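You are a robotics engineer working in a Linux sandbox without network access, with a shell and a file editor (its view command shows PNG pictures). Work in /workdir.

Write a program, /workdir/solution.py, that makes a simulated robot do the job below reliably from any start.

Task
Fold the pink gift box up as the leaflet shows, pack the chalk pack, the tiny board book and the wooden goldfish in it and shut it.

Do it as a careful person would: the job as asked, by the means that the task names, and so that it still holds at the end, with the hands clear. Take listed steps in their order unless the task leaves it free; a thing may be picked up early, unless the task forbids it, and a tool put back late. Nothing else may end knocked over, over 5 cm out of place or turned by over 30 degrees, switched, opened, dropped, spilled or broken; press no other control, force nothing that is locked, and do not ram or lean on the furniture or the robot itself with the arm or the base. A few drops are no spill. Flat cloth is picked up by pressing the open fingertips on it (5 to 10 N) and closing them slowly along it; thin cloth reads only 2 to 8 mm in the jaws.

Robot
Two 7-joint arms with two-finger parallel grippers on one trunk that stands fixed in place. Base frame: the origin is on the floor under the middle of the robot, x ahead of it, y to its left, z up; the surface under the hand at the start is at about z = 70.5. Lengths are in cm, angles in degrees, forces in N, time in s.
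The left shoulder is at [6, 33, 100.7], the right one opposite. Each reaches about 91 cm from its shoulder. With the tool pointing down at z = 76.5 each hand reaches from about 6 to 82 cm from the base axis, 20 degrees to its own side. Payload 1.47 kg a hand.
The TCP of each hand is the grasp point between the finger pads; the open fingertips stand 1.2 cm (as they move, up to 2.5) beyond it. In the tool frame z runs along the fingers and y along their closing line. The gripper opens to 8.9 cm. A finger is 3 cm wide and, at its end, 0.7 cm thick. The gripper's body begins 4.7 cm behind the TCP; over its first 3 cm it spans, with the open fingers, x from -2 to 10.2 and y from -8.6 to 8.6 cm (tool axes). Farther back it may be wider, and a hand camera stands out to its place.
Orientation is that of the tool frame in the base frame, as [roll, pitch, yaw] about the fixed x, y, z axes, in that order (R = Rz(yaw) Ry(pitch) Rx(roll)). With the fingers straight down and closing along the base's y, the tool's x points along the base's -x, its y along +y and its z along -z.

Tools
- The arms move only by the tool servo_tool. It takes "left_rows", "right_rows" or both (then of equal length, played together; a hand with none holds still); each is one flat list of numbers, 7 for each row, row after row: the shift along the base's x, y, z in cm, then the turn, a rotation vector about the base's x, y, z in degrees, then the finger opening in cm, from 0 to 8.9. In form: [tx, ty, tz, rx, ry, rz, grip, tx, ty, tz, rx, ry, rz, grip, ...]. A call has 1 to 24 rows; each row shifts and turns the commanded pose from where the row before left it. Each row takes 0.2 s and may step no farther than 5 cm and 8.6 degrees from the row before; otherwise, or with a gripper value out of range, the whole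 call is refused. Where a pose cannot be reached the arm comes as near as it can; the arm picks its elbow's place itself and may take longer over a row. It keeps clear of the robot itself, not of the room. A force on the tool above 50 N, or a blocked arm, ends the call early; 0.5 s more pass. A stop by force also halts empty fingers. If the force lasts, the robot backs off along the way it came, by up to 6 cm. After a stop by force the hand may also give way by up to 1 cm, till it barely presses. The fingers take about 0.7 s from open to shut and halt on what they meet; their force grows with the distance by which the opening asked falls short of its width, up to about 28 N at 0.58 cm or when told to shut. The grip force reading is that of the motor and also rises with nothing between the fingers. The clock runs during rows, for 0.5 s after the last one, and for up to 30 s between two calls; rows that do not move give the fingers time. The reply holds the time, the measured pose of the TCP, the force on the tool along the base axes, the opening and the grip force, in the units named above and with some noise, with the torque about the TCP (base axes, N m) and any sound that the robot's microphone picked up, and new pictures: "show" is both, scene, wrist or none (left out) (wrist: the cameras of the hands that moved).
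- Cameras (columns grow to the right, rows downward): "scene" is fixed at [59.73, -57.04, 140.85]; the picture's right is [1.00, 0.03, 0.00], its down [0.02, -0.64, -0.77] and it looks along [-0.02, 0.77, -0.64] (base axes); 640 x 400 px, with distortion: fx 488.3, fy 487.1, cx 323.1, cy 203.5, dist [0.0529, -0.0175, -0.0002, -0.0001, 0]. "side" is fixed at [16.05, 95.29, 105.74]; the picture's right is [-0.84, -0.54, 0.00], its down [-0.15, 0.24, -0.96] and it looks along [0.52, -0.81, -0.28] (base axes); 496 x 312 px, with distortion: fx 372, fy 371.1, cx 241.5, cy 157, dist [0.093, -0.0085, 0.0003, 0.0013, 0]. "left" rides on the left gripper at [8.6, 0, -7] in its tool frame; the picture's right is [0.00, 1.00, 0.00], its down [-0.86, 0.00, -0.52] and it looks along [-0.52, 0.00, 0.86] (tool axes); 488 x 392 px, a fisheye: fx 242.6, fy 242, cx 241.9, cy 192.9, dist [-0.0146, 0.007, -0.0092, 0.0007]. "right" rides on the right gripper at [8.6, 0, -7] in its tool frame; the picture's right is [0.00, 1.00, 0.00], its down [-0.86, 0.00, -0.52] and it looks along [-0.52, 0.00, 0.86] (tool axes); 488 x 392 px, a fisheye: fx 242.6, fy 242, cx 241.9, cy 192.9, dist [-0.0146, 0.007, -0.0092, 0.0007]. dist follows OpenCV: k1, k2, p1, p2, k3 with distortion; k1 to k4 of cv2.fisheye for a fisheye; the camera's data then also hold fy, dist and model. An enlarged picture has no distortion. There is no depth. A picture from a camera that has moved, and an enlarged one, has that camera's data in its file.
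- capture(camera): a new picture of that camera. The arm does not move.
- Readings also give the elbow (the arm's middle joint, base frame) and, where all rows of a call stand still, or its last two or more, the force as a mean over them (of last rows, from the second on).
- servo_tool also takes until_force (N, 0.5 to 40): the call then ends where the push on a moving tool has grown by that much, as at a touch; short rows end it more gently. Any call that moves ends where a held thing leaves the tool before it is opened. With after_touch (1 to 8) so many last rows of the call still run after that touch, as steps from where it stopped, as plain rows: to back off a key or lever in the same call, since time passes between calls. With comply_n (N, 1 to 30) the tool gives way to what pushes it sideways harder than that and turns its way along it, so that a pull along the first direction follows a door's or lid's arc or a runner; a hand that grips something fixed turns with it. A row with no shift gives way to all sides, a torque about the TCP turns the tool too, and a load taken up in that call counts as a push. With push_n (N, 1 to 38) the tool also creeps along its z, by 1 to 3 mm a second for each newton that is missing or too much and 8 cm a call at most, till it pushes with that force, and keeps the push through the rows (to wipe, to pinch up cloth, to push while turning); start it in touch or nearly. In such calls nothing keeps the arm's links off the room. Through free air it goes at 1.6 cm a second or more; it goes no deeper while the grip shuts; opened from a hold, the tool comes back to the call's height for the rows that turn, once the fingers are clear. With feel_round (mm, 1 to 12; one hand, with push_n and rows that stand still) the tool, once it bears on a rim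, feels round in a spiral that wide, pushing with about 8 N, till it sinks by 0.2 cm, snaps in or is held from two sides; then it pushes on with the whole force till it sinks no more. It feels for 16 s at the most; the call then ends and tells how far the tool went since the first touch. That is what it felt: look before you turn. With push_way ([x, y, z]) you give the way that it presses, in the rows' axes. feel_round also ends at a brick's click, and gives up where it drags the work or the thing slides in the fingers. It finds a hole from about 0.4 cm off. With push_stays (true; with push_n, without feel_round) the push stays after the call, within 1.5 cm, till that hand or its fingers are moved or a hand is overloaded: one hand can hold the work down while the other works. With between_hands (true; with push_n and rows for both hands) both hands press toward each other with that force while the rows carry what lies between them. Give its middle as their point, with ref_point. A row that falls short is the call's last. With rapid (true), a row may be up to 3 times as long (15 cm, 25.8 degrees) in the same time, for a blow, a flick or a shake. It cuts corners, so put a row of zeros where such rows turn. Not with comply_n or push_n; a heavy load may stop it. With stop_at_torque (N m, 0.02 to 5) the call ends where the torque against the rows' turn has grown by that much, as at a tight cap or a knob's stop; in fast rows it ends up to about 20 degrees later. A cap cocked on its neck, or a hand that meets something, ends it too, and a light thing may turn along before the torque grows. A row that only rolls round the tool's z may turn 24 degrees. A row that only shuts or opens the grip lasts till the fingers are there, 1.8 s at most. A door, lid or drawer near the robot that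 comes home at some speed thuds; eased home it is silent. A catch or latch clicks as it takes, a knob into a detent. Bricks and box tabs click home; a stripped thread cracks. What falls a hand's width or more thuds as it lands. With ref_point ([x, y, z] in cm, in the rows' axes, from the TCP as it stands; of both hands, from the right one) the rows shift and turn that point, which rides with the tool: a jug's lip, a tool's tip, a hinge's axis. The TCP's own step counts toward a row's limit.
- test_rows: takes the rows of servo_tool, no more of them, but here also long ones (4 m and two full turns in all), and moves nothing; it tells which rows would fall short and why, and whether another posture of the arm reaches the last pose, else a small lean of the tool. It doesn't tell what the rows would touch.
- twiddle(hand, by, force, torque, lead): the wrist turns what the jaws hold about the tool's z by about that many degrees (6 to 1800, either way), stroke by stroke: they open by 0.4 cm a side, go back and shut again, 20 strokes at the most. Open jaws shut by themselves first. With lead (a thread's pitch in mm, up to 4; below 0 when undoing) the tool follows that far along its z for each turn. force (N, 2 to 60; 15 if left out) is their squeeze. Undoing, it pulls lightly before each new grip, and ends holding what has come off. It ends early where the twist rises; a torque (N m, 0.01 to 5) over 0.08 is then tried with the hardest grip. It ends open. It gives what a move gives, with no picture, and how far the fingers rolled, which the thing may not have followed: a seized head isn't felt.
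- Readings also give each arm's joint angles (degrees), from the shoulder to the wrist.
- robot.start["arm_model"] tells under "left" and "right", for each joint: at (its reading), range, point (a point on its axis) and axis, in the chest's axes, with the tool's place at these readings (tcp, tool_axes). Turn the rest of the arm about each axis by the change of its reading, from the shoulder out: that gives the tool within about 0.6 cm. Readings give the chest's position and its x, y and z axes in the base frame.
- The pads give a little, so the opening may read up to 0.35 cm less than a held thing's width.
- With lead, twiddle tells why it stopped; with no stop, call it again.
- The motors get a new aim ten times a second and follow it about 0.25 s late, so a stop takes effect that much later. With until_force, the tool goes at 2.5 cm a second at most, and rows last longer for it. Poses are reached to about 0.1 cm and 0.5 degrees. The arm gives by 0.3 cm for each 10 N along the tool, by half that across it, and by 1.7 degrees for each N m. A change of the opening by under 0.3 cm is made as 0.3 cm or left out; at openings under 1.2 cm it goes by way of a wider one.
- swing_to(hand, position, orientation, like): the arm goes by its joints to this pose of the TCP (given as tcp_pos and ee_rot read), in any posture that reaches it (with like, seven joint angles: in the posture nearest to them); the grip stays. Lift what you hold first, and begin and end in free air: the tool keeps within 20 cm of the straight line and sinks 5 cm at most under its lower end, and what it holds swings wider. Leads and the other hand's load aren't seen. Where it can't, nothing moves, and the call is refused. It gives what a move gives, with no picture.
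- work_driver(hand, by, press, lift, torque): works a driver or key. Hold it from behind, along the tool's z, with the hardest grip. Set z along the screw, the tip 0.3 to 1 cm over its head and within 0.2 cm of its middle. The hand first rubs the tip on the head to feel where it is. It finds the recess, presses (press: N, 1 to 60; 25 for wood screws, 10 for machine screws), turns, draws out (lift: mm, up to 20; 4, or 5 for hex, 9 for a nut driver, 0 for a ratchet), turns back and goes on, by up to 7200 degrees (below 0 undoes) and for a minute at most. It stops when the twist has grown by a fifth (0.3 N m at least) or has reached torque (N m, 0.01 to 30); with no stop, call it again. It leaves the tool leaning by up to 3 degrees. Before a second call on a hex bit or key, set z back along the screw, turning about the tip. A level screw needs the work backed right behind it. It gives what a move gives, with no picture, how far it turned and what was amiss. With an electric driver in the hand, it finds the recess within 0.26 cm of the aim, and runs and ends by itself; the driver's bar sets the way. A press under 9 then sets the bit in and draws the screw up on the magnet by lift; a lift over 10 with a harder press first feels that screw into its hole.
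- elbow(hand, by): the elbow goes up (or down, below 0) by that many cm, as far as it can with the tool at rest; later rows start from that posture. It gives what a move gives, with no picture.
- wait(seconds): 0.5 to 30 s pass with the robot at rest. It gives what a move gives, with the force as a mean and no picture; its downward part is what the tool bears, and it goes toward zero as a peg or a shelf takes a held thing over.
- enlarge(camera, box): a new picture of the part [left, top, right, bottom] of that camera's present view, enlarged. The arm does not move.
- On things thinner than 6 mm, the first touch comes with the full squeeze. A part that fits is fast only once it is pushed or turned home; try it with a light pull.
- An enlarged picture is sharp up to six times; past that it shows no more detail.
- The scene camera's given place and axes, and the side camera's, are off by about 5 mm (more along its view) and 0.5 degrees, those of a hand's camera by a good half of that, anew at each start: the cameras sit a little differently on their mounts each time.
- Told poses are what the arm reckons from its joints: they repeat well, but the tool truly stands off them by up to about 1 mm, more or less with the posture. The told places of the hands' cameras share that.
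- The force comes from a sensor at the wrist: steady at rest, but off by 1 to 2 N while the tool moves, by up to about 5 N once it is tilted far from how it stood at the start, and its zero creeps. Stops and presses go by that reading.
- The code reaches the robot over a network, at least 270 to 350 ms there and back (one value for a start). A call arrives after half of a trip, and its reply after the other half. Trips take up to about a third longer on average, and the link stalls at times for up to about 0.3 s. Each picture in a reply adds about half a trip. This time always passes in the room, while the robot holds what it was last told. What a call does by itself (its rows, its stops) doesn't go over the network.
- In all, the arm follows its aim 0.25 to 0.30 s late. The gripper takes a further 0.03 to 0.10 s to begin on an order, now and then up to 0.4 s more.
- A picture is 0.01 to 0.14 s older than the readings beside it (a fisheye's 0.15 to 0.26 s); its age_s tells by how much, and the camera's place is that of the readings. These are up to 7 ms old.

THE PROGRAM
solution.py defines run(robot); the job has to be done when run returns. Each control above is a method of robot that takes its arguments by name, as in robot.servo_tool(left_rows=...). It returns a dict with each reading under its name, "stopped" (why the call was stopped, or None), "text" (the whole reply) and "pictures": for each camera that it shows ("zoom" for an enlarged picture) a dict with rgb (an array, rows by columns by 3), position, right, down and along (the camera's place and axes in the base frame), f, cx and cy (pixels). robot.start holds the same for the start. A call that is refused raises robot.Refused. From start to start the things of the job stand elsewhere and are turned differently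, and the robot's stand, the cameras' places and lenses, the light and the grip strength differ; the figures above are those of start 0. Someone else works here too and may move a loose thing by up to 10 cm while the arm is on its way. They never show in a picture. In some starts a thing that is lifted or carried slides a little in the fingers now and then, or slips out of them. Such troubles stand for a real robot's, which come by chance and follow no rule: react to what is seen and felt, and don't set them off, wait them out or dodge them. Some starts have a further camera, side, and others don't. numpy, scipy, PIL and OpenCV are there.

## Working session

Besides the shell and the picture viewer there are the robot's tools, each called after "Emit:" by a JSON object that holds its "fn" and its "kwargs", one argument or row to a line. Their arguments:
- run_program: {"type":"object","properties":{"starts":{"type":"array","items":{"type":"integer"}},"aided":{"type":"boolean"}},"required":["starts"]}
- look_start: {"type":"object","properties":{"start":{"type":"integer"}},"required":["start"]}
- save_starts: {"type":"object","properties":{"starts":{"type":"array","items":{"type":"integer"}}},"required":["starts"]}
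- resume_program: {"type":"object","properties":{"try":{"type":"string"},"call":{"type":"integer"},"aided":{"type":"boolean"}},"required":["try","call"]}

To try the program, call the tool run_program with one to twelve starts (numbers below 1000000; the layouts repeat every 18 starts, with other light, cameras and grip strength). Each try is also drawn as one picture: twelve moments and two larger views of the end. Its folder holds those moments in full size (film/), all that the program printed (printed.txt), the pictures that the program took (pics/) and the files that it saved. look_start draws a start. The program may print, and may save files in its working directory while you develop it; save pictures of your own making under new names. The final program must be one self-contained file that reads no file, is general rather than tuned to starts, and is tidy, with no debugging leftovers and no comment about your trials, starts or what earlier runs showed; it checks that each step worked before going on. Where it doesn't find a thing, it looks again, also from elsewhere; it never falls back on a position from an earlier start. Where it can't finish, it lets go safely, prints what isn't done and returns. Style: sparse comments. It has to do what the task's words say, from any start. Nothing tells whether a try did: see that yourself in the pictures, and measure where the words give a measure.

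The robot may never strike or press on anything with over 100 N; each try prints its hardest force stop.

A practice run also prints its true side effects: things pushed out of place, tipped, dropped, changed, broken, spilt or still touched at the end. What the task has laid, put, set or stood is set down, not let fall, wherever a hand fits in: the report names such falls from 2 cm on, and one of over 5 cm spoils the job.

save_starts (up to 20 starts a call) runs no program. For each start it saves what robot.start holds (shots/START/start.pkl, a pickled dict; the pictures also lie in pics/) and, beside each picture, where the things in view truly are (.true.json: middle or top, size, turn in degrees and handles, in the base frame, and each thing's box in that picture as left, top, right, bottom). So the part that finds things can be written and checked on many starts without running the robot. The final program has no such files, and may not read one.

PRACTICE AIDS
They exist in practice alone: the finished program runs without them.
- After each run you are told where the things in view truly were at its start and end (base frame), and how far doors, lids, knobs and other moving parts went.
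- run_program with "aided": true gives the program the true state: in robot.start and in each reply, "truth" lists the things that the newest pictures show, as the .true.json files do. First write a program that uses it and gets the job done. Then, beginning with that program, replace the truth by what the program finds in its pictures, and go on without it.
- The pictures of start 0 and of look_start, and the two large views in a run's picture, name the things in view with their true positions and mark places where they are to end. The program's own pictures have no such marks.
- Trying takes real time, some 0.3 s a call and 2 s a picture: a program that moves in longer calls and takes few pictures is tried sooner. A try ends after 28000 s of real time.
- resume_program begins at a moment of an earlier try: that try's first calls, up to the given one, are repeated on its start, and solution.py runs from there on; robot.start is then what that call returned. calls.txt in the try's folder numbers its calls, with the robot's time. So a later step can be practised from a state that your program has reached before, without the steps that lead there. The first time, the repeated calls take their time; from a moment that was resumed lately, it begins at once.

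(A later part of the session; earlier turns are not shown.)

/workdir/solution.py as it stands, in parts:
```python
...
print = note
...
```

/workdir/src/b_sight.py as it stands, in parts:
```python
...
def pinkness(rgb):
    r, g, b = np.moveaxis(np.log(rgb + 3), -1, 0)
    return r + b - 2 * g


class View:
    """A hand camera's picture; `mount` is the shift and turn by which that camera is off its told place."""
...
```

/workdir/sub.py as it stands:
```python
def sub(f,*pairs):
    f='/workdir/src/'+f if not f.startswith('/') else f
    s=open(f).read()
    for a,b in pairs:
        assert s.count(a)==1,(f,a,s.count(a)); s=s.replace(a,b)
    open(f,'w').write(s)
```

Emit:
{"fn": "run_program", "kwargs": {
  "starts": [2],
  "aided": true
}}

```text
start 2: the program ran to its end; ended at 1315 s after 597 calls; force stops 1, the hardest at 69 N; side effects: none; picture: runs/058_start2/film.png
truly, at the start (base frame, cm): pink gift box middle [50.4, 26.2, 70.6], turned -85.0 degrees; chalk pack middle [53.6, -12.2, 71.9], turned -98.0 degrees; pink gift box inside top [50.8, 26.3, 70.8], turned -85.0 degrees; tiny board book middle [48.6, -22.7, 71.9], turned -81.0 degrees; wooden goldfish middle [44.8, -11.4, 71.9], turned -85.0 degrees; pink gift box right outer wall middle [51.3, 14.5, 70.6], turned to -0.0 degrees (shut 90.0, open 0.0); pink gift box front wall middle [42.1, 25.6, 70.6], turned to 0.0 degrees (shut 90.0, open 0.0); pink gift box right front ear middle [43.1, 14.7, 70.6], turned to -0.0 degrees (shut 90.0, open 0.0); pink gift box right wall top middle [51.6, 11.3, 70.6], turned to 0.0 degrees (shut 90.0, open 0.0); pink gift box back wall middle [58.7, 26.9, 70.6], turned to -0.0 degrees (shut 90.0, open 0.0); pink gift box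 right back ear middle [59.4, 16.0, 70.6], turned to 0.0 degrees (shut 90.0, open 0.0); pink gift box right inner wall middle [51.8, 8.1, 70.6], turned to 0.0 degrees (shut 90.0, open 0.0); wooden play tray middle [48.8, -18.2, 71.2], turned -93.0 degrees; pink gift box left outer wall middle [49.4, 37.9, 70.6], turned to -0.0 degrees (shut 90.0, open 0.0); pink gift box left front ear middle [41.4, 36.4, 70.6], turned to -0.0 degrees (shut 90.0, open 0.0); pink gift box left back ear middle [57.6, 37.7, 70.6], turned to 0.0 degrees (shut 90.0, open 0.0)
truly, at the end (base frame, cm): pink gift box middle [46.1, 25.2, 70.6], turned -87.0 degrees; chalk pack middle [53.6, -12.2, 71.9], turned -98.0 degrees; pink gift box inside top [46.5, 25.3, 70.8], turned -87.0 degrees; tiny board book middle [48.6, -22.7, 71.9], turned -81.0 degrees; wooden goldfish middle [44.8, -11.4, 71.9], turned -85.0 degrees; pink gift box tuck flap middle [55.8, 25.8, 89.0], turned to -0.5 degrees (shut 90.0, open 0.0); pink gift box right lid wing middle [54.6, 15.9, 81.5], turned to 0.0 degrees (shut 90.0, open 0.0); pink gift box lid middle [54.0, 25.7, 81.4], turned to 0.1 degrees (shut 90.0, open 0.0); pink gift box left lid wing middle [53.5, 35.5, 81.4], turned to -1.3 degrees (shut 90.0, open 0.0); pink gift box left inner wall middle [45.4, 37.1, 77.2], turned to 59.2 degrees (shut 90.0, open 0.0); pink gift box right back ear middle [50.3, 16.9, 73.9], turned to 88.3 degrees (shut 90.0, open 0.0); pink gift box left front ear middle [42.2, 33.6, 73.7], turned to 89.7 degrees (shut 90.0, open 0.0); pink gift box left wall top middle [45.4, 38.7, 74.6], turned to 28.1 degrees (shut 90.0, open 0.0); pink gift box right front ear middle [43.2, 16.5, 73.7], turned to 87.2 degrees (shut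 90.0, open 0.0); pink gift box front wall middle [40.3, 24.9, 73.5], turned to 83.1 degrees (shut 90.0, open 0.0); pink gift box left back ear middle [49.4, 33.8, 73.9], turned to 92.6 degrees (shut 90.0, open 0.0)
truly, parts that move: pink gift box right outer wall turns from 90 (shut) to 0 (open) degrees: -0 at the start, -0 to 3.9 on the way, 0 at the end; pink gift box front wall turns from 90 (shut) to 0 (open) degrees: 0 at the start, 0 to 138.9 on the way, 83.1 at the end; pink gift box right front ear turns from 90 (shut) to 0 (open) degrees: -0 at the start, -8.5 to 160.3 on the way, 87.2 at the end; pink gift box right wall top turns from 90 (shut) to 0 (open) degrees: 0 at the start, 0 to 0.4 on the way, 0.2 at the end; pink gift box back wall turns from 90 (shut) to 0 (open) degrees: -0 at the start, -0 to 140.5 on the way, 76.7 at the end; pink gift box right back ear turns from 90 (shut) to 0 (open) degrees: 0 at the start, -9 to 149.7 on the way, 88.3 at the end; pink gift box right inner wall turns from 90 (shut) to 0 (open) degrees: 0 at the start, 0 to 0 on the way, 0 at the end; pink gift box left outer wall turns from 90 (shut) to 0 (open) degrees: -0 at the start, -0 to 90.6 on the way, 39.3 at the end
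```

```bash
cd /workdir; ./lg | cut -c1-220
```

```text
== runs/058_start2
survey [50.   26.25  5.  ] edge 35.75 tray [ 48.75 -18.75  87.     0.54] [(48.8, -18.2, 87.0)]
  plan FOR_FRONT -1 [43.25 26.    0.  ] lack [0.] [0.] 0.5s
 look 1 n 27 [44.5 25.7  1. ] d [ 1.2 -0.3  1. ]  
 look 2 n 50 [44.5 25.7  1. ] d [0. 0. 0.]  
# fold the front wall 0 n 50 t 96.0
 look 3 n 64 [44.5 25.7  1. ] d [0. 0. 0.]  
 look 4 n 79 [44.7 25.7  1.4] d [0.2 0.  0.4] front=83 
# lift the lid 0 n 79 t 174.1
 look 5 n 98 [44.7 26.1  1.7] d [0.  0.4 0.2]  
 look 6 n 117 [44.6 26.   2.2] d [-0.1 -0.1  0.6] lid=12 
# lift the back wall 0 n 117 t 253.0
 look 7 n 137 [44.5 25.8  2.2] d [-0.1 -0.2  0. ]  
 look 8 n 156 [44.6 25.8  1.8] d [ 0.1  0.  -0.4] back=27 lid=16 
# fold the back wall 0 n 156 t 338.8
 look 9 n 176 [44.2 25.4  2. ] d [-0.4 -0.4  0.2]  
 look 10 n 193 [44.2 25.4  2. ] d [0. 0. 0.] back=73 lid=17 
# fold the back wall 1 n 193 t 428.4
 look 11 n 208 [44.2 25.4  2. ] d [0. 0. 0.] back=85 front=80 lid=17 
# fold the right back ear 0 n 208 t 483.6
 look 12 n 225 [44.4 25.1  2.3] d [ 0.2 -0.3  0.3] back=82 front=90 
 look 13 n 244 [44.4 25.2  1.8] d [ 0.   0.1 -0.5] back=71 
# fold the right front ear 0 n 244 t 563.9
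 look 14 n 263 [44.5 25.2  2. ] d [0.1 0.  0.2] back=71 rfe=95 
# fold the left back ear 0 n 263 t 609.9
 look 15 n 281 [44.5 25.1  2.2] d [ 0.  -0.1  0.2] rbe=89 
 look 16 n 300 [44.7 25.3  2. ] d [ 0.2  0.2 -0.2] back=70 lbe=93 
# fold the left front ear 0 n 300 t 700.8
 look 17 n 319 [44.7 25.3  2. ] d [ 0.  0. -0.] back=70 lfe=92 
# square the lid 0 n 319 t 752.1
 look 18 n 338 [44.7 25.2  2.2] d [ 0.  -0.1  0.2] back=82 
# raise the left wall 0 n 338 t 794.4
    339 raise_side:1073 r tips [-5.46 -3.86  2.1 ] F [-0.3  0.6 10.7] w 0.28 |  | d [ 0.   0.  -0.2]
    341 raise_side:1078 l tips [-0.1  25.04 28.02] F [ 0.1 -0.2  0.4] w 8.88 |  | d [ 0.   0.  -0.2]
    343 raise_side:1078 l tips [-1.59 21.47 12.1 ] F [-0.1  0.4  0.2] w 4.99 |  | d [ 0.   0.  -0.2]
    345 raise_side:1078 l tips [-1.55 21.54  6.28] F [0.6 0.2 0.6] w 4.99 |  | d [ 0.  0. -0.]
    347 raise_side:1078 l tips [-1.59 21.5   6.26] F [0.2 0.1 0.3] w 4.99 |  | d [ 0.   0.  -0.2]
    349 raise_side:1080 r tips [-5.46 -3.89  2.  ] F [0.  0.9 8.4] w 0.28 |  | d [-0.1  0.   0. ]
    351 raise_side:1080 r tips [-5.46 -3.91  2.  ] F [0.1 0.5 8.2] w 0.28 |  | d [-0.1  0.   0. ]
    353 raise_side:1083 r tips [-5.71 -4.34  2.49] F [-0.2 -0.8 -1. ] w 0.28 | ro=4 | d [-0.3 -0.3  0.3]
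    355 raise_side:1084 l tips [-1.47 17.44  2.25] F [0.4 1.2 0.1] w 4.99 | ro=4 | d [-0.3 -0.4  0.1]
    357 raise_side:1086 r tips [-5.55 -4.07  1.98] F [-1.6 -1.4  8.6] w 0.28 | li=4 lo=7 lt=4 | d [-0.1 -0.2 -0. ]
    359 raise_side:1087 r tips [-5.52 -4.03  1.97] F [-2.  -3.  10.7] w 0.28 | li=4 lo=8 lt=4 | d [-0.1 -0.1  0.3]
    361 raise_side:1088 l tips [-1.42 10.22 10.17] F [ 0.2  0.6 -0.5] w 4.99 | li=5 lo=64 lt=6 | d [ 0.  -0.1  0. ]
    363 raise_side:1088 l tips [-1.37  2.85  7.24] F [0.7 1.1 4.3] w 4.99 | lbe=94 lfe=96 li=30 lo=91 lt=75 | d [ 0.  -0.1 -0.2]
    365 raise_side:1088 l tips [-1.37  2.86  6.83] F [0.6 0.5 3.9] w 5.04 | lbe=95 lfe=94 li=31 lo=90 lt=79 | d [ 0.  -0.1 -0.2]
    367 raise_side:1089 l tips [-1.41 16.95 11.63] F [ 0.5 -0.   0.1] w 4.99 | li=14 lo=50 lt=41 | d [0.  0.  0.3]
    369 raise_side:1090 l tips [-1.45 19.03 11.99] F [ 0.1 -0.   0. ] w 4.99 | li=14 lt=41 | d [0.  0.  0.3]
    371 raise_side:1090 l tips [-1.44 19.02 12.  ] F [ 0.3 -0.   0. ] w 4.99 | li=14 lt=41 | d [0.  0.  0.3]
    373 raise_side:1090 l tips [-0.03 25.04 28.13] F [-0.  -0.3  0. ] w 4.99 |  | d [0.  0.  0.1]
 look 19 n 380 [44.8 25.2  2. ] d [ 0.1  0.  -0.2]  
# roll the left wall over 0 n 380 t 858.5
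 look 20 n 400 [44.8 25.1  2.2] d [ 0.  -0.1  0.2] li=60 
# roll the left wall over 1 n 400 t 905.4
   stopped 408 roll_side:1098 stopped in row 7 (left hand): the force on the tool passed its limit at 69 N (the readings are from after the 
roll the left wall over: stopped in row 7 (left hand): the force on the tool passed its limit at 69 N (the readings are from after the stop); the commanded pose is now the measured one
 look 21 n 422 [45.4 25.1  2.9] d [0.6 0.  0.7] front=83 li=60 lo=44 lt=42 
# roll the left wall over 2 n 422 t 953.5
 look 22 n 436 [45.4 25.   3. ] d [ 0.  -0.1  0.1] front=90 
 look 23 n 455 [45.6 25.2  2.9] d [ 0.2  0.2 -0.1] back=81 
# seat the left wall 0 n 455 t 1031.7
 look 24 n 475 [45.6 25.2  3.2] d [0.  0.  0.3]  
# seat the left wall 1 n 475 t 1071.5
seat the left wall: the fingers touch at the wrong height
 look 25 n 495 [45.6 25.2  3.4] d [0.  0.  0.2] front=83 lo=39 lt=29 rfe=87 
# seat the left wall 2 n 495 t 1109.2
 look 26 n 509 [45.6 25.1  3.4] d [ 0.  -0.1 -0. ] front=90 
seat the left wall: the fingers touch at the wrong height
 look 27 n 529 [45.7 25.2  3.3] d [ 0.1  0.1 -0. ] front=83 
# seat the left wall 3 n 529 t 1178.0
 look 28 n 543 [45.8 25.1  2.9] d [ 0.1 -0.1 -0.5] front=90 
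seat the left wall: the fingers touch at the wrong height
 look 29 n 563 [45.9 25.3  3.4] d [0.1 0.2 0.5] front=83 
# seat the left wall 4 n 563 t 1246.0
 look 30 n 577 [46.  25.1  2.9] d [ 0.1 -0.2 -0.5] front=90 
seat the left wall: the fingers touch at the wrong height
 look 31 n 597 [46.1 25.2  3. ] d [0.1 0.1 0.1] front=83 
Not done: couldn't seat the left wall
END n 597
```

```bash
cd /workdir/runs/058_start2; ls -l --time-style=full-iso look*.pkl | awk '{print $7,$9}' | head -8; ls -l --time-style=full-iso pics | awk '{print $7,$9}' | sed -n '2,12p;100,104p'; sed -n '1,12p;225,246p' calls.txt | cut -c1-150; cd ..; ls -ld --time-style=full-iso 0[345]* | awk '{print $6,$7,$9}' | tail -28; nproc; uptime
```

```text
22:11:54.540568953 look001.pkl
22:12:41.462695304 look002.pkl
22:13:27.182672026 look003.pkl
22:15:09.627874940 look004.pkl
22:16:20.459192633 look005.pkl
22:17:51.439185623 look006.pkl
22:18:58.276251212 look007.pkl
22:20:25.011728900 look008.pkl
00:00:00.000000000 000_left.json
00:00:00.000000000 000_left.png
00:00:00.000000000 000_right.json
00:00:00.000000000 000_right.png
00:00:00.000000000 000_scene.json
00:00:00.000000000 000_scene.png
00:00:00.000000000 000_side.json
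00:00:00.000000000 000_side.png
00:00:00.000000000 010_left.json
00:00:00.000000000 010_left.png
00:00:00.000000000 012_right.json
00:00:00.000000000 396_scene.json
00:00:00.000000000 396_scene.png
00:00:00.000000000 398_scene.json
00:00:00.000000000 398_scene.png
00:00:00.000000000 400_scene.json
1 1.6 s servo_tool
2 3.0 s servo_tool
3 8.3 s swing_to
4 9.4 s servo_tool
5 15.5 s swing_to
6 16.5 s servo_tool
7 17.5 s servo_tool
8 17.8 s capture
9 19.0 s servo_tool
10 19.3 s capture
11 23.6 s servo_tool
12 25.2 s servo_tool
225 515.6 s capture
226 518.1 s servo_tool
227 520.6 s servo_tool
228 523.8 s servo_tool
229 525.2 s servo_tool
230 526.2 s servo_tool
231 528.2 s servo_tool
232 533.8 s servo_tool
233 536.6 s servo_tool
234 547.5 s wait
235 551.2 s servo_tool
236 553.5 s servo_tool
237 554.5 s servo_tool
238 557.1 s servo_tool
239 560.0 s servo_tool
240 561.0 s servo_tool
241 561.2 s capture
242 562.8 s servo_tool
243 563.9 s servo_tool
244 564.2 s capture
245 566.8 s servo_tool
246 569.4 s servo_tool
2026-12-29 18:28:52.994606158 039_start2
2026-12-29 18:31:42.198613295 040_start2
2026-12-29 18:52:44.902666554 041_start2
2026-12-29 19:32:53.262768134 042_start2
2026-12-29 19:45:42.222800568 043_start2
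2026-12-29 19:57:20.230830009 044_start2
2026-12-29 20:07:32.538855835 045_start2
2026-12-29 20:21:34.070891329 046_start2
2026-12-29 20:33:55.866922617 047_start2
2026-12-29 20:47:26.602956812 048_start2
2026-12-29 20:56:36.998980027 049_start2
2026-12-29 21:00:49.930990695 050_start2
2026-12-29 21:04:50.915000860 051_start2
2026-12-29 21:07:53.851008576 052_start2
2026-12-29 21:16:22.003030009 053_start2
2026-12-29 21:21:50.335043857 054_start2
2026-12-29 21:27:05.815057164 055_start2
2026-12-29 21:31:35.307068530 056_start2
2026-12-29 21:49:26.819113725 057_start0
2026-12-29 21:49:12.047113102 057_start1
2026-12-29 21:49:11.327113071 057_start2
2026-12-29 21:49:12.715113130 057_start3
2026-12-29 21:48:49.415112147 057_start4
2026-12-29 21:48:49.459112149 057_start5
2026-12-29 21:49:12.191113108 057_start6
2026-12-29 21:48:48.912395805 057_start7
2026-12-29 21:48:48.919112126 057_start8
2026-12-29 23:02:15.395297984 058_start2
2
 23:02:39 up 10:31,  0 users,  load average: 0.02, 0.02, 0.00
```

```bash
cd /workdir/runs/058_start2; python3 - <<'E'
import glob,os,re
T={int(l.split()[0]):float(l.split()[1]) for l in open('calls.txt') if l[0].isdigit()}
L=[l for l in open('log.txt')]
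st=sorted(glob.glob('state*.pkl')); prev=None
for i,f in enumerate(st):
    n=int(f[5:9]); t=os.path.getmtime(f); s=T.get(n+2,T[max(T)])
    if prev: print(i+1,'calls',n-prev[0],'sim %.0f real %.0f ratio %.1f'%(s-prev[2],t-prev[1],(t-prev[1])/(s-prev[2])))
    prev=(n,t,s)
E
for d in ../057_*; do echo $d $(tail -1 $d/calls.txt) $(ls -l --time-style=full-iso $d | awk '/log.txt|solution.py|film.png/{print substr($7,1,8),$9}'); done
```

```text
2 calls 23 sim 51 real 47 ratio 0.9
3 calls 14 sim 26 real 46 ratio 1.7
4 calls 15 sim 50 real 102 ratio 2.1
5 calls 19 sim 42 real 71 ratio 1.7
6 calls 19 sim 37 real 91 ratio 2.4
7 calls 20 sim 43 real 67 ratio 1.6
8 calls 19 sim 42 real 87 ratio 2.0
9 calls 20 sim 42 real 63 ratio 1.5
10 calls 17 sim 49 real 106 ratio 2.2
11 calls 15 sim 53 real 111 ratio 2.1
12 calls 17 sim 33 real 49 ratio 1.5
13 calls 19 sim 49 real 126 ratio 2.6
14 calls 19 sim 44 real 112 ratio 2.5
15 calls 18 sim 38 real 66 ratio 1.7
16 calls 19 sim 54 real 186 ratio 3.4
17 calls 19 sim 52 real 170 ratio 3.3
18 calls 19 sim 40 real 136 ratio 3.4
19 calls 42 sim 67 real 221 ratio 3.3
20 calls 20 sim 46 real 171 ratio 3.7
21 calls 22 sim 49 real 103 ratio 2.1
22 calls 14 sim 29 real 52 ratio 1.8
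23 calls 19 sim 48 real 160 ratio 3.3
24 calls 20 sim 40 real 138 ratio 3.4
25 calls 20 sim 39 real 94 ratio 2.4
26 calls 14 sim 28 real 52 ratio 1.9
27 calls 20 sim 40 real 90 ratio 2.3
28 calls 14 sim 29 real 50 ratio 1.7
29 calls 20 sim 40 real 84 ratio 2.1
30 calls 14 sim 28 real 49 ratio 1.7
31 calls 20 sim 34 real 87 ratio 2.6
../057_start0 7 13.7 s capture 00:00:00 film.png 21:49:07 solution.py
../057_start1 7 16.5 s capture 00:00:00 film.png 21:48:48 solution.py
../057_start2 7 16.8 s capture 00:00:00 film.png 21:48:48 solution.py
../057_start3 7 17.2 s capture 00:00:00 film.png 21:48:48 solution.py
../057_start4 7 17.9 s capture 00:00:00 film.png 21:48:23 solution.py
../057_start5 7 17.6 s capture 00:00:00 film.png 21:48:23 solution.py
../057_start6 7 17.5 s capture 00:00:00 film.png 21:48:48 solution.py
../057_start7 7 16.5 s capture 00:00:00 film.png 21:48:23 solution.py
../057_start8 7 17.4 s capture 00:00:00 film.png 21:48:23 solution.py
```

```bash
cd /workdir/runs/058_start2; python3 - <<'E'
import pickle,cv2,numpy as np,glob
ims=[]
for i in (12,19,20,21):
    d=pickle.load(open('look%03d.pkl'%i,'rb')); row=[]
    print(i,len(d['truth']),[ (k[14:],round(t['now'])) for k,t in d['truth'].items() if 'now' in t and 'left' in k], [p['n'] for p in d['pictures']])
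    for p in d['pictures']:
        f=[g for g in glob.glob('pics/%03d_*.png'%(p['n']+2))]; row.append(cv2.imread(f[0])[40:330])
    ims.append(np.vstack(row))
cv2.imwrite('/workdir/v/m.jpg',np.hstack(ims))
E
ls pics | grep png | sed -n '5,12p' | tr '\n' ' '
```

```text
12 16 [('left front ear', -1), ('left outer wall', 0), ('left wall top', 0), ('left back ear', -1), ('left lid wing', 0), ('left inner wall', 0)] [222, 225]
010_left.png 012_right.png 030_left.png 034_right.png 037_left.png 042_left.png 047_left.png 054_right.png Traceback (most recent call last):
  File "<stdin>", line 7, in <module>
IndexError: list index out of range
```

View /workdir/v/m.jpg

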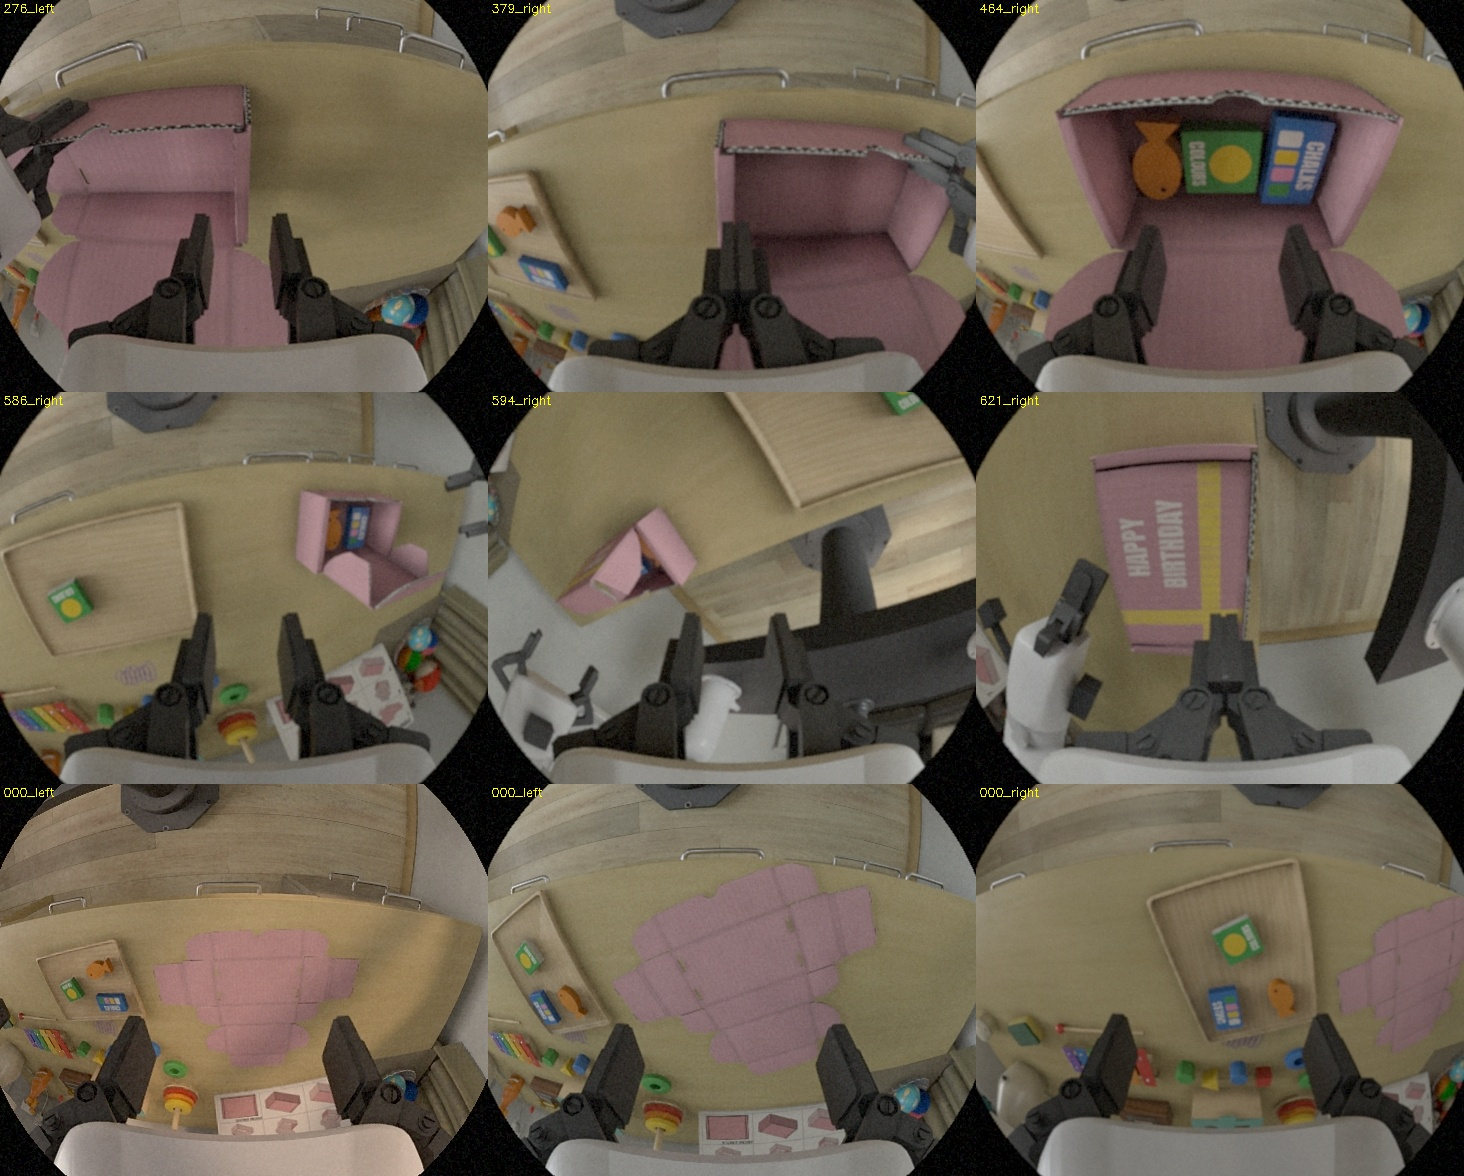

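```bash
cd /workdir; cat > looks.py <<'E'
import pickle,cv2,numpy as np,glob,json,os,sys
def load(run):
    d=glob.glob('/workdir/runs/%s*'%run)[0]
    pics=sorted(f for f in glob.glob(d+'/pics/*.png') if ('left' in f or 'right' in f)); meta=[json.load(open(f[:-4]+'.json')) for f in pics]
    out=[]
    for f in sorted(glob.glob(d+'/look*.pkl')):
        L=pickle.load(open(f,'rb')); L['i']=int(f[-7:-4])
        for p in L['pictures']:
            if 'png' in p: p['rgb']=cv2.imdecode(p['png'],1); continue
            k=min(range(len(pics)),key=lambda k:np.linalg.norm(np.array(meta[k]['position'])-p['position'])+abs(int(os.path.basename(pics[k])[:3])-p['n'])/100)
            p['rgb']=cv2.imread(pics[k])[:,:,::-1].copy(); p['hand']=1 if 'left' in pics[k] else -1
        out.append(L)
    return out
if __name__=='__main__':
    Ls=load(sys.argv[1]); ims=[]
    for i in map(int,sys.argv[2:]):
        L=Ls[i-1]; col=[cv2.putText(p['rgb'][20:300,40:448,::-1].copy(),str(i),(3,18),0,.6,(0,255,255),2) for p in L['pictures'][:2]]
        ims.append(np.vstack(col+[col[0]*0]*(2-len(col))))
        print(i,[(k[14:],round(t['now'])) for k,t in L['truth'].items() if 'now' in t and abs(t['now'])>2])
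    cv2.imwrite('/workdir/v/m.jpg',np.hstack(ims))
E
python3 looks.py 058 13 19 20 21
```

```text
13 [('front wall', 90), ('back wall', 71), ('lid', 17)]
19 [('right front ear', 95), ('front wall', 89), ('right back ear', 88), ('back wall', 81), ('left front ear', 92), ('left back ear', 93)]
20 [('right front ear', 95), ('front wall', 89), ('right back ear', 88), ('back wall', 80), ('left front ear', 89), ('left inner wall', 60)]
21 [('left inner wall', 60), ('left wall top', 42), ('left front ear', 89), ('front wall', 83), ('left back ear', 90), ('left outer wall', 44), ('back wall', 80), ('right back ear', 88), ('right front ear', 93)]
```

View /workdir/v/m.jpg

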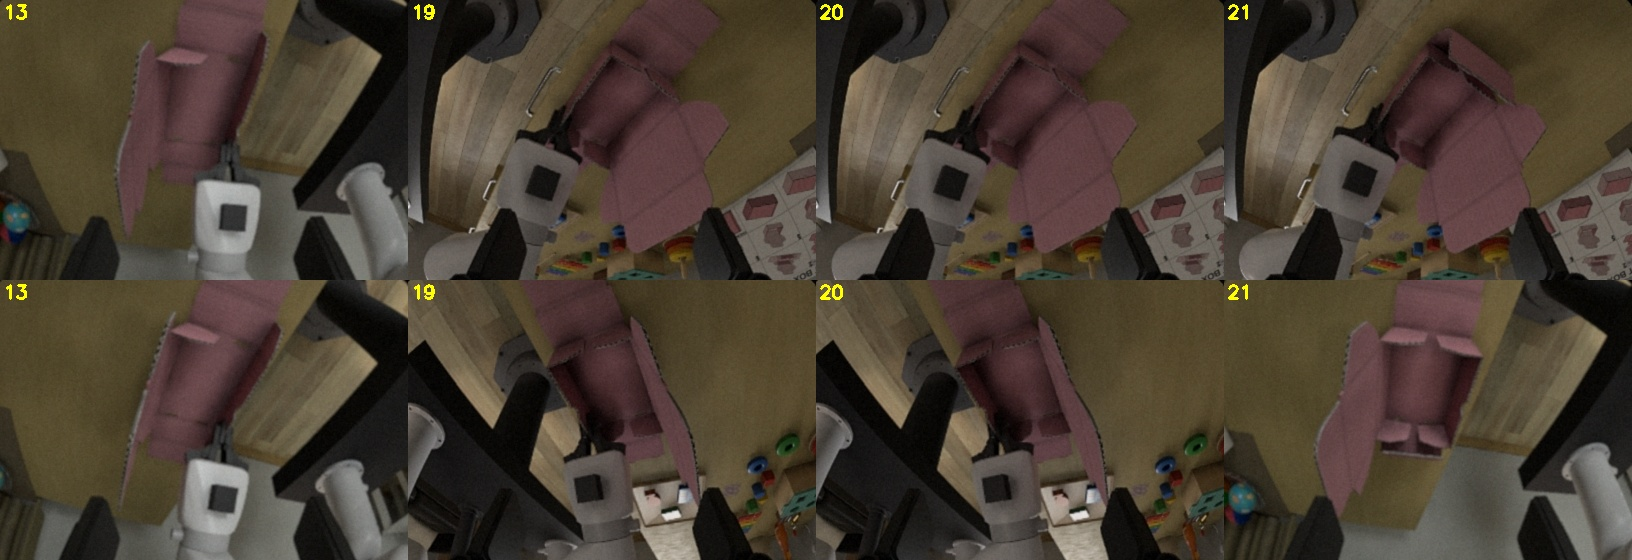

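```bash
cd /workdir; python3 - <<'E'
from sub import sub
sub('/workdir/looks.py',("    out=[]\n","    out=[]; k=3\n"),("            k=min(range(len(pics)),key=lambda k:np.linalg.norm(np.array(meta[k]['position'])-p['position'])+abs(int(os.path.basename(pics[k])[:3])-p['n'])/100)\n",
"            k+=1\n            while np.linalg.norm(np.array(meta[k]['position'])-p['position'])>.02: k+=1\n"))
E
python3 looks.py 058 19 20 21 23
```

```text
19 [('right front ear', 95), ('front wall', 89), ('right back ear', 88), ('back wall', 81), ('left front ear', 92), ('left back ear', 93)]
20 [('right front ear', 95), ('front wall', 89), ('right back ear', 88), ('back wall', 80), ('left front ear', 89), ('left inner wall', 60)]
21 [('left inner wall', 60), ('left wall top', 42), ('left front ear', 89), ('front wall', 83), ('left back ear', 90), ('left outer wall', 44), ('back wall', 80), ('right back ear', 88), ('right front ear', 93)]
23 [('right front ear', 93), ('front wall', 90), ('right back ear', 88), ('back wall', 81), ('left front ear', 90), ('left back ear', 93)]
```

View /workdir/v/m.jpg

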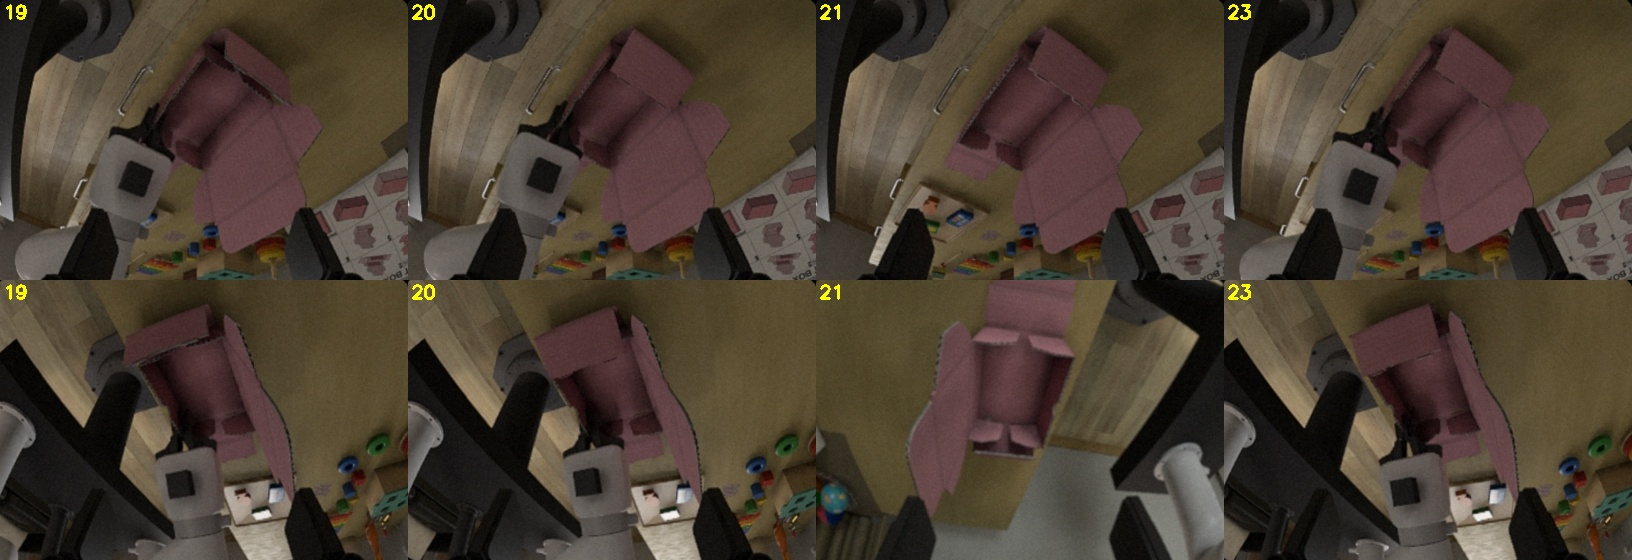

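```bash
cd /workdir; grep -n "def roll_side" -A32 src_v2/d_ops.py; grep -n "def side_fork_way" -A16 src_v2/c_ways.py;  grep -n "def side_angles" -A5 src_v2/c_ways.py; grep -ln "roll_side\|side_fork" runs/*/solution.py | tr '\n' ' '; grep -h -A14 "roll" runs/042*/log.txt | cut -c1-200 | tail -40
```

```text
225:    def roll_side(self, s):
226-        rest = 57
227-        self.go(s, [side_fork_way(25, rest)])
228-        self.go(s, [side_fork_way(a, rest + np.interp(a, [50, 90], [0, 15])) for a in span(25, 90, 5)], step=0.7)
229-        watch(self, s, "fork")
230-        for lo, hi in ((72, 95), (95, 120), (120, 150), (150, 168), (168, 180)):
231-            self.go(s, [side_fork_way(90, x) for x in span(lo, hi, 4)], step=0.4, rest=2)
232-            watch(self, s, "fork %d" % hi)
233-        self.go(s, [side_fork_way(90, 180)[:2] + (3.0,)], rest=3)
234-        self.rise(s, 10)
235-
236-    def seat_side(self, s):
237-        """Presses the top of the side wall until its tabs are down in their slots."""
238-        pose = tips_at(vec(-0.5, 8.15, 6.25), side_tool(0, 0), 0.0)
239-        self.glide(s, shifted(pose, 4 * Z))
240-        self.go(s, [shifted(pose, 4 * Z), shifted(pose, 0.5 * Z)], rest=3)
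241-        for force in (5, 19):
242-            self.bot.stay(s, 10, push_n=force, push_way=[0, 0, -1])
243-            watch(self, s, "seat %.2f" % (self.bot.tips(s)[2] - TABLE))
244-        self.let_go(s, 12)
245-
246-    def take(self, s, toy, place, depth):
247-        """Grips a toy on the tray by its width, the fingertips `depth` under its top."""
248-        bot, (length, width, height) = self.bot, TOYS[toy]
249-        options = []
250-        for turn in range(0, 360, 90 if length == width else 180):
251-            pose = tips_at(vec(*place[:2], TRAY + height - depth), tool(place[2] + turn, 10, place[2] + turn), width)
252-            options.append((bot.arms[s].solve(*pose[:2])[1] * 300 + abs(bot.arms[s].twist(*pose[:2]) - 90 * -s), pose))
253-        pose = min(options, key=lambda o: o[0])[1]
254-        wide = pose[:2] + (width + 2.6,)
255-        bot.glide(s, shifted(wide, 8 * Z))
256-        bot.move(s, [shifted(wide, 3 * Z)])
257-        bot.move(s, [wide], step=1)
103:def side_fork_way(a, b):
104-    """The inner finger rolls the inner wall over while the outer one backs the outer wall."""
105-    point, axes = outside_at("left inner", side_angles(a, b), -1.5, 15.31 + np.interp(b, [90, 150, 180], [2.8, 4.2, 3.55]))
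106-    out = np.interp(a + b, [140, 180, 225], [36, 25, 0])
107-    R = side_tool(out, np.interp(out, [10, 36], [24, 15]))
108-    point = point - 1.3 * abs(R[:, 0] @ axes[:, 2]) * axes[:, 2]
109-    outer = np.interp(b, [50, 90, 120, 180], [10.4, 9.4, 9.15, 8.97]) + 8 * cosd(a)
110-    return tips_at(point, R, min(4.5, (outer - point[1]) / cosd(out)), -V)
111-
112-
113-def side_grip(grip):
114-    return tips_at(vec(-2.0, 8.5, 3.9), side_tool(0, 22), 0.94)[:2] + (grip,)
115-
116-
117-def flap_press(back, lid, f):
118-    """The tip of the front finger on the flap; the other finger waits behind the lid."""
119-    point, _ = outside_at("flap", {"back": back, "lid": lid, "flap": f}, 21.55 + np.interp(f, [45, 90], [3.4, 3.9]), 0)
85:def side_angles(a, b):
86-    top = np.interp(b, [0, 26, 48, 115, 162, 180], [0, 14, 27, 97, 97, 82])
87-    return {"left outer": a, "left top": top, "left inner": b - top}
88-
89-
90-def side_edge_way(b, out):
runs/018_start2/solution.py runs/019_start2/solution.py runs/020_start2/solution.py runs/021_start2/solution.py runs/022_start2/solution.py runs/023_start2/solution.py runs/024_start2/solution.py runs/025_start2/solution.py runs/026_start2/solution.py runs/027_start2/solution.py runs/028_start2/solution.py runs/029_start2/solution.py runs/030_start2/solution.py runs/031_start2/solution.py runs/032_start2/solution.py runs/033_start2/solution.py runs/034_start2/solution.py runs/035_start2/solution.py runs/036_start2/solution.py runs/037_start2/solution.py runs/038_start2/solution.py runs/039_start2/solution.py runs/040_start2/solution.py runs/041_start2/solution.py runs/042_start2/solution.py runs/043_start2/solution.py runs/044_start2/solution.py runs/045_start2/solution.py runs/046_start2/solution.py runs/047_start2/solution.py runs/048_start2/solution.py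 runs/049_start2/solution.py runs/050_start2/solution.py runs/051_start2/solution.py runs/052_start2/solution.py runs/053_start2/solution.py runs/054_start2/solution.py runs/055_start2/solution.py runs/056_start2/solution.py runs/058_start2/solution.py 
```

```bash
cd /workdir; for r in 03[3-9] 04[0-2]; do :; done; for d in runs/03[3-9]* runs/04[0-2]*; do n=$(grep -c "fork" $d/log.txt); [ $n -gt 0 ] && { echo "== $d $n"; grep -A3 "fork 1[68]" $d/log.txt | cut -c1-210 | tail -7; }; done 2>/dev/null | tail -60
```

```text
== runs/035_start2 6
  fork 168   err [ 0.05 -0.11  0.47] [-0. -0.  0.] F [-2.5 -4.4 13.2] w 2.05 | back=77 front=90 lbe=89 lfe=92 li=110 lo=89 lt=53 rfe=-1 | d [0. 0. 0.] tilt 0 n 45
  fork 180   err [ 0.06 -0.15  0.4 ] [-0. -0.  0.] F [-1.4 -4.8 10.5] w 1.20 | back=78 front=90 lbe=90 lfe=90 li=122 lo=90 lt=53 rfe=-1 | d [0. 0. 0.] tilt 0 n 47
  pinch      err [ 0.06 -0.02  0.31] [ 0. -0. -0.] F [-0.7 -3.8  9.6] w 0.92 | back=80 front=90 lbe=90 lfe=90 li=122 lo=90 lt=58 rfe=-1 | d [ 0.   0.  -0.1] tilt 0 n 49
SIDE t 480.9 n 52 (array([43.2 , 22.7 , -4.94]), 0, 70.7) front=90 lbe=87 lfe=90 li=70 lo=52 lt=35 lid=17 rfe=-1 []
== runs/037_start2 6
  fork 168   err [-0.06 -0.17  0.35] [-0. -0.  0.] F [-2.7 -2.9  9.5] w 2.21 | back=86 front=90 lbe=89 lfe=89 li=64 lo=89 lt=97 lid=14 rfe=-1 ro=1 | d [-0.1  0.   0.2] tilt 0 n 12
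  fork 180   err [-0.01 -0.42  0.57] [-1.  0.  0.] F [-4.5 -8.4 16.9] w 2.00 | back=86 front=90 lbe=89 lfe=89 li=75 lo=89 lt=89 lid=14 rfe=-1 ro=1 | d [0. 0. 0.] tilt 0 n 14
  pinch      err [ 0.   -0.4   0.57] [-1.  0.  0.] F [-4.5 -7.8 16.3] w 1.96 | back=86 front=90 lbe=89 lfe=89 li=76 lo=89 lt=89 lid=14 rfe=-1 ro=1 | d [0. 0. 0.] tilt 0 n 16
   ! 17 ['heard: click, click']
SIDE t 494.6 n 19 (array([43.2 , 22.6 , -4.96]), 0, 70.7) flap=1 front=90 lbe=90 lfe=90 li=99 lo=90 lt=80 lid=14 rfe=-1 ro=1 []
== runs/041_start2 12
SIDE t 514.3 n 66 (array([43.2 , 22.7 , -4.86]), 0, 70.7) back=83 front=90 lbe=90 lfe=90 li=103 lo=90 lt=76 rfe=-1 ro=1 []
FREE t 526.8 n 73 (array([43.5 , 22.6 , -4.35]), 0, 70.6) back=83 front=90 lbe=90 lfe=90 li=103 lo=90 lt=76 lid=-2 []
--
  fork 168   err [0.05 0.07 0.01] [ 0.  0. -0.] F [ 0.6  2.9 -0.5] w 2.12 | front=90 lbe=90 lfe=90 li=102 lo=90 lt=78 rbe=89 rfe=89 ri=74 ro=89 rt=90 | d [ 0.  -0.1 -0.2] tilt 0 n 135
  fork 180   err [ 0.05 -0.07 -0.18] [0. 0. 0.] F [ 0.4  1.2 -2.9] w 1.03 | front=90 lbe=90 lfe=90 li=102 lo=90 lt=78 rbe=90 rfe=90 ri=109 ro=90 rt=70 | d [ 0.  -0.1 -0.2] tilt 0 n 137
  pinch      err [ 0.07 -0.09 -0.17] [ 0. -0.  0.] F [ 0.3 -0.8 -3.7] w 0.92 | front=90 lbe=90 lfe=90 li=101 lo=90 lt=78 rbe=90 rfe=90 ri=108 ro=90 rt=72 | d [ 0.  -0.1  0. ] tilt 0 n 139
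SIDE t 689.0 n 142 (array([43.8 , 22.6 , -4.44]), 0, 70.7) front=90 lbe=90 li=101 lo=90 lt=78 rbe=90 rfe=90 ri=102 ro=90 rt=77 []
```

```bash
cd /workdir; grep -B7 -A4 "fork 180" runs/041_start2/log.txt | cut -c1-230; grep -n "fork 180\|\"pinch\"" -B6 -A8 runs/041_start2/solution.py | sed -n 1,40p; grep -h "seat" runs/042*/log.txt | cut -c1-220; sed -n '383,402p' runs/058_start2/calls.txt | tr '\n' ';'
```

```text
  top 110    err [ 0.09 -0.11  0.09] [ 0. -0. -0.] F [0.4 0.7 3.9] w 5.04 | back=83 front=90 lbe=91 lfe=94 li=23 lo=90 lt=87 lid=-2 rfe=-1 | d [ 0.  -0.2  0.1] tilt 0 n 46
LIFT t 483.3 n 48 (array([43.2 , 22.6 , -4.86]), 0, 70.7) back=83 front=90 lfe=93 li=9 lo=51 lt=44 rbe=-1 rfe=-1 []
  fork       err [ 0.06 -0.07 -0.08] [-0. -0. -0.] F [0.7 0.8 0.8] w 4.44 | back=83 front=90 lbe=90 lfe=93 li=11 lo=90 lt=61 rfe=-1 | d [ 0.  0. -0.] tilt 0 n 51
  fork 95    err [ 0.14 -0.   -0.04] [-0. -0. -0.] F [-0.3  0.5  1.3] w 4.44 | back=83 front=90 lbe=90 lfe=93 li=15 lo=90 lt=79 rfe=-1 | d [ 0.   0.1 -0. ] tilt 0 n 53
  fork 120   err [ 0.15 -0.06 -0.06] [-0.  0. -0.] F [0.5 0.4 2.9] w 4.16 | back=84 front=90 lbe=90 lfe=93 li=30 lo=90 lt=90 lid=-2 rfe=-1 | d [ 0.   0.1 -0. ] tilt 0 n 55
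  fork 150   err [ 0.09 -0.08 -0.05] [ 0. -0. -0.] F [ 0.3 -0.4  2. ] w 3.24 | back=85 front=90 lbe=90 lfe=93 li=54 lo=90 lt=94 rfe=-1 | d [0. 0. 0.] tilt 0 n 57
  fork 168   err [ 0.11 -0.01 -0.03] [-0.  0. -0.] F [ 0.3 -0.1  0.3] w 2.00 | back=84 front=90 lbe=89 lfe=89 li=82 lo=89 lt=85 rfe=-1 ro=1 | d [ 0.  0. -0.] tilt 0 n 59
  fork 180   err [ 0.01 -0.01 -0.13] [ 0. -0. -0.] F [ 0.6 -0.1 -2.8] w 1.03 | back=84 front=91 lbe=90 lfe=90 li=108 lo=90 lt=70 rfe=-1 ro=1 | d [0.  0.1 0. ] tilt 2 n 61
  pinch      err [-0.06  0.08 -0.14] [-0.  0. -0.] F [ 0.  -1.1 -1.2] w 0.92 | back=84 front=91 lbe=90 lfe=90 li=108 lo=90 lt=72 rfe=-1 ro=1 | d [0.  0.1 0.2] tilt 1 n 63
SIDE t 514.3 n 66 (array([43.2 , 22.7 , -4.86]), 0, 70.7) back=83 front=90 lbe=90 lfe=90 li=103 lo=90 lt=76 rfe=-1 ro=1 []
FREE t 526.8 n 73 (array([43.5 , 22.6 , -4.35]), 0, 70.6) back=83 front=90 lbe=90 lfe=90 li=103 lo=90 lt=76 lid=-2 []
  clamp      err [-0.05  0.04  0.02] [-0. -0.  0.] F [ 0.1 -0.2  0.6] w 0.28 | back=83 front=90 lbe=90 lfe=90 li=103 lo=90 lt=76 lid=-2 rfe=-1 ro=1 | d [0.1 0.  0.5] tilt 0 n 79
--
  top 110    err [-0.01  0.15  0.25] [ 0. -0.  0.] F [ 0.4 -1.1  2.7] w 4.88 n 122
LIFT t 658.4 n 124 (array([43.8, 22.7, -4.2]), 0, 70.7) back=84 front=90 lbe=89 lfe=90 li=102 lo=90 lt=78 ri=10 ro=51 rt=44 []
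  fork       err [ 0.08 -0.06  0.02] [0. 0. 0.] F [ 0.2 -0.8 -0.6] w 4.55 | front=90 lfe=90 li=102 lo=90 lt=78 rbe=89 rfe=93 ri=13 ro=85 rt=64 | d [0. 0. 0.] tilt 0 n 127
  fork 95    err [ 0.03 -0.01 -0.03] [0. 0. 0.] F [-0.3 -0.5  0.1] w 4.55 | front=90 lfe=90 li=102 lo=90 lt=78 rbe=89 rfe=93 ri=17 ro=86 rt=80 | d [0. 0. 0.] tilt 0 n 129
  fork 120   err [ 0.09 -0.04  0.07] [0. 0. 0.] F [ 0.3 -0.2  1.9] w 4.28 | front=90 lbe=89 lfe=90 li=102 lo=90 lt=78 rbe=90 rfe=93 ri=28 ro=89 rt=92 | d [0. 0. 0.] tilt 0 n 131
  fork 150   err [ 0.02 -0.04 -0.02] [0. 0. 0.] F [0.4 0.8 1.1] w 3.24 | front=90 lbe=90 lfe=90 li=102 lo=90 lt=78 rbe=89 rfe=91 ri=55 ro=89 rt=96 | d [0. 0. 0.] tilt 0 n 133
  fork 168   err [0.05 0.07 0.01] [ 0.  0. -0.] F [ 0.6  2.9 -0.5] w 2.12 | front=90 lbe=90 lfe=90 li=102 lo=90 lt=78 rbe=89 rfe=89 ri=74 ro=89 rt=90 | d [ 0.  -0.1 -0.2] tilt 0 n 135
  fork 180   err [ 0.05 -0.07 -0.18] [0. 0. 0.] F [ 0.4  1.2 -2.9] w 1.03 | front=90 lbe=90 lfe=90 li=102 lo=90 lt=78 rbe=90 rfe=90 ri=109 ro=90 rt=70 | d [ 0.  -0.1 -0.2] tilt 0 n 137
  pinch      err [ 0.07 -0.09 -0.17] [ 0. -0.  0.] F [ 0.3 -0.8 -3.7] w 0.92 | front=90 lbe=90 lfe=90 li=101 lo=90 lt=78 rbe=90 rfe=90 ri=108 ro=90 rt=72 | d [ 0.  -0.1  0. ] tilt 0 n 139
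SIDE t 689.0 n 142 (array([43.8 , 22.6 , -4.44]), 0, 70.7) front=90 lbe=90 li=101 lo=90 lt=78 rbe=90 rfe=90 ri=102 ro=90 rt=77 []
609-        self.go(s, [side_fork_way(a, rest + np.interp(a, [50, 90], [0, 15])) for a in span(25, 90, 5)], step=0.7)
610-        watch(self, s, "fork")
611-        for lo, hi in ((72, 95), (95, 120), (120, 150), (150, 168), (168, 180)):
612-            self.go(s, [side_fork_way(90, x) for x in span(lo, hi, 4)], step=0.4, rest=2)
613-            watch(self, s, "fork %d" % hi)
614-        self.go(s, [side_fork_way(90, 180)[:2] + (0.0,)], rest=5)
615:        watch(self, s, "pinch")
616-        self.go(s, [side_fork_way(90, 180)[:2] + (3.0,)], rest=3)
617-        self.rise(s, 12)
618-
619-
620-import builtins, pickle
621-_LOG = open("log.txt", "w")
622-np.set_printoptions(precision=2, suppress=True, linewidth=200)
623-def note(*a): builtins.print(*a, file=_LOG, flush=True)
383 868.8 s servo_tool;384 869.9 s servo_tool;385 870.9 s servo_tool;386 876.5 s servo_tool;387 877.8 s servo_tool;388 883.4 s servo_tool;389 885.4 s servo_tool;390 886.7 s servo_tool;391 888.7 s servo_tool;392 891.5 s servo_tool;393 892.6 s servo_tool;394 896.8 s servo_tool;395 899.6 s servo_tool;396 900.8 s servo_tool;397 901.1 s capture;398 904.4 s servo_tool;399 905.4 s servo_tool;400 905.7 s capture;401 908.3 s servo_tool;402 910.4 s servo_tool;
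```

```bash
cd /workdir
python3 - <<'E'
from looks import *
exec(''.join(open('src/'+f).read() for f in ('a_core.py','b_sight.py')))
Ls=load('058'); ims=[]
for i,k in ((8,0),(14,0),(17,0),(19,0)):
    p=Ls[i-1]['pictures'][k]; v=View(p,np.zeros(6)); pk=pinkness(v.rgb)
    a=np.clip(p['rgb'][:,:,::-1]*1.6,0,255).astype(np.uint8); b=cv2.cvtColor(np.clip((pk+.45)*255,0,255).astype(np.uint8),cv2.COLOR_GRAY2BGR)
    ims.append(np.vstack([cv2.resize(x[10:290,110:390],None,fx=1.6,fy=1.6) for x in (a,b)]))
cv2.imwrite('v/m.jpg',np.hstack(ims))
E
```

```text
(no output)
```

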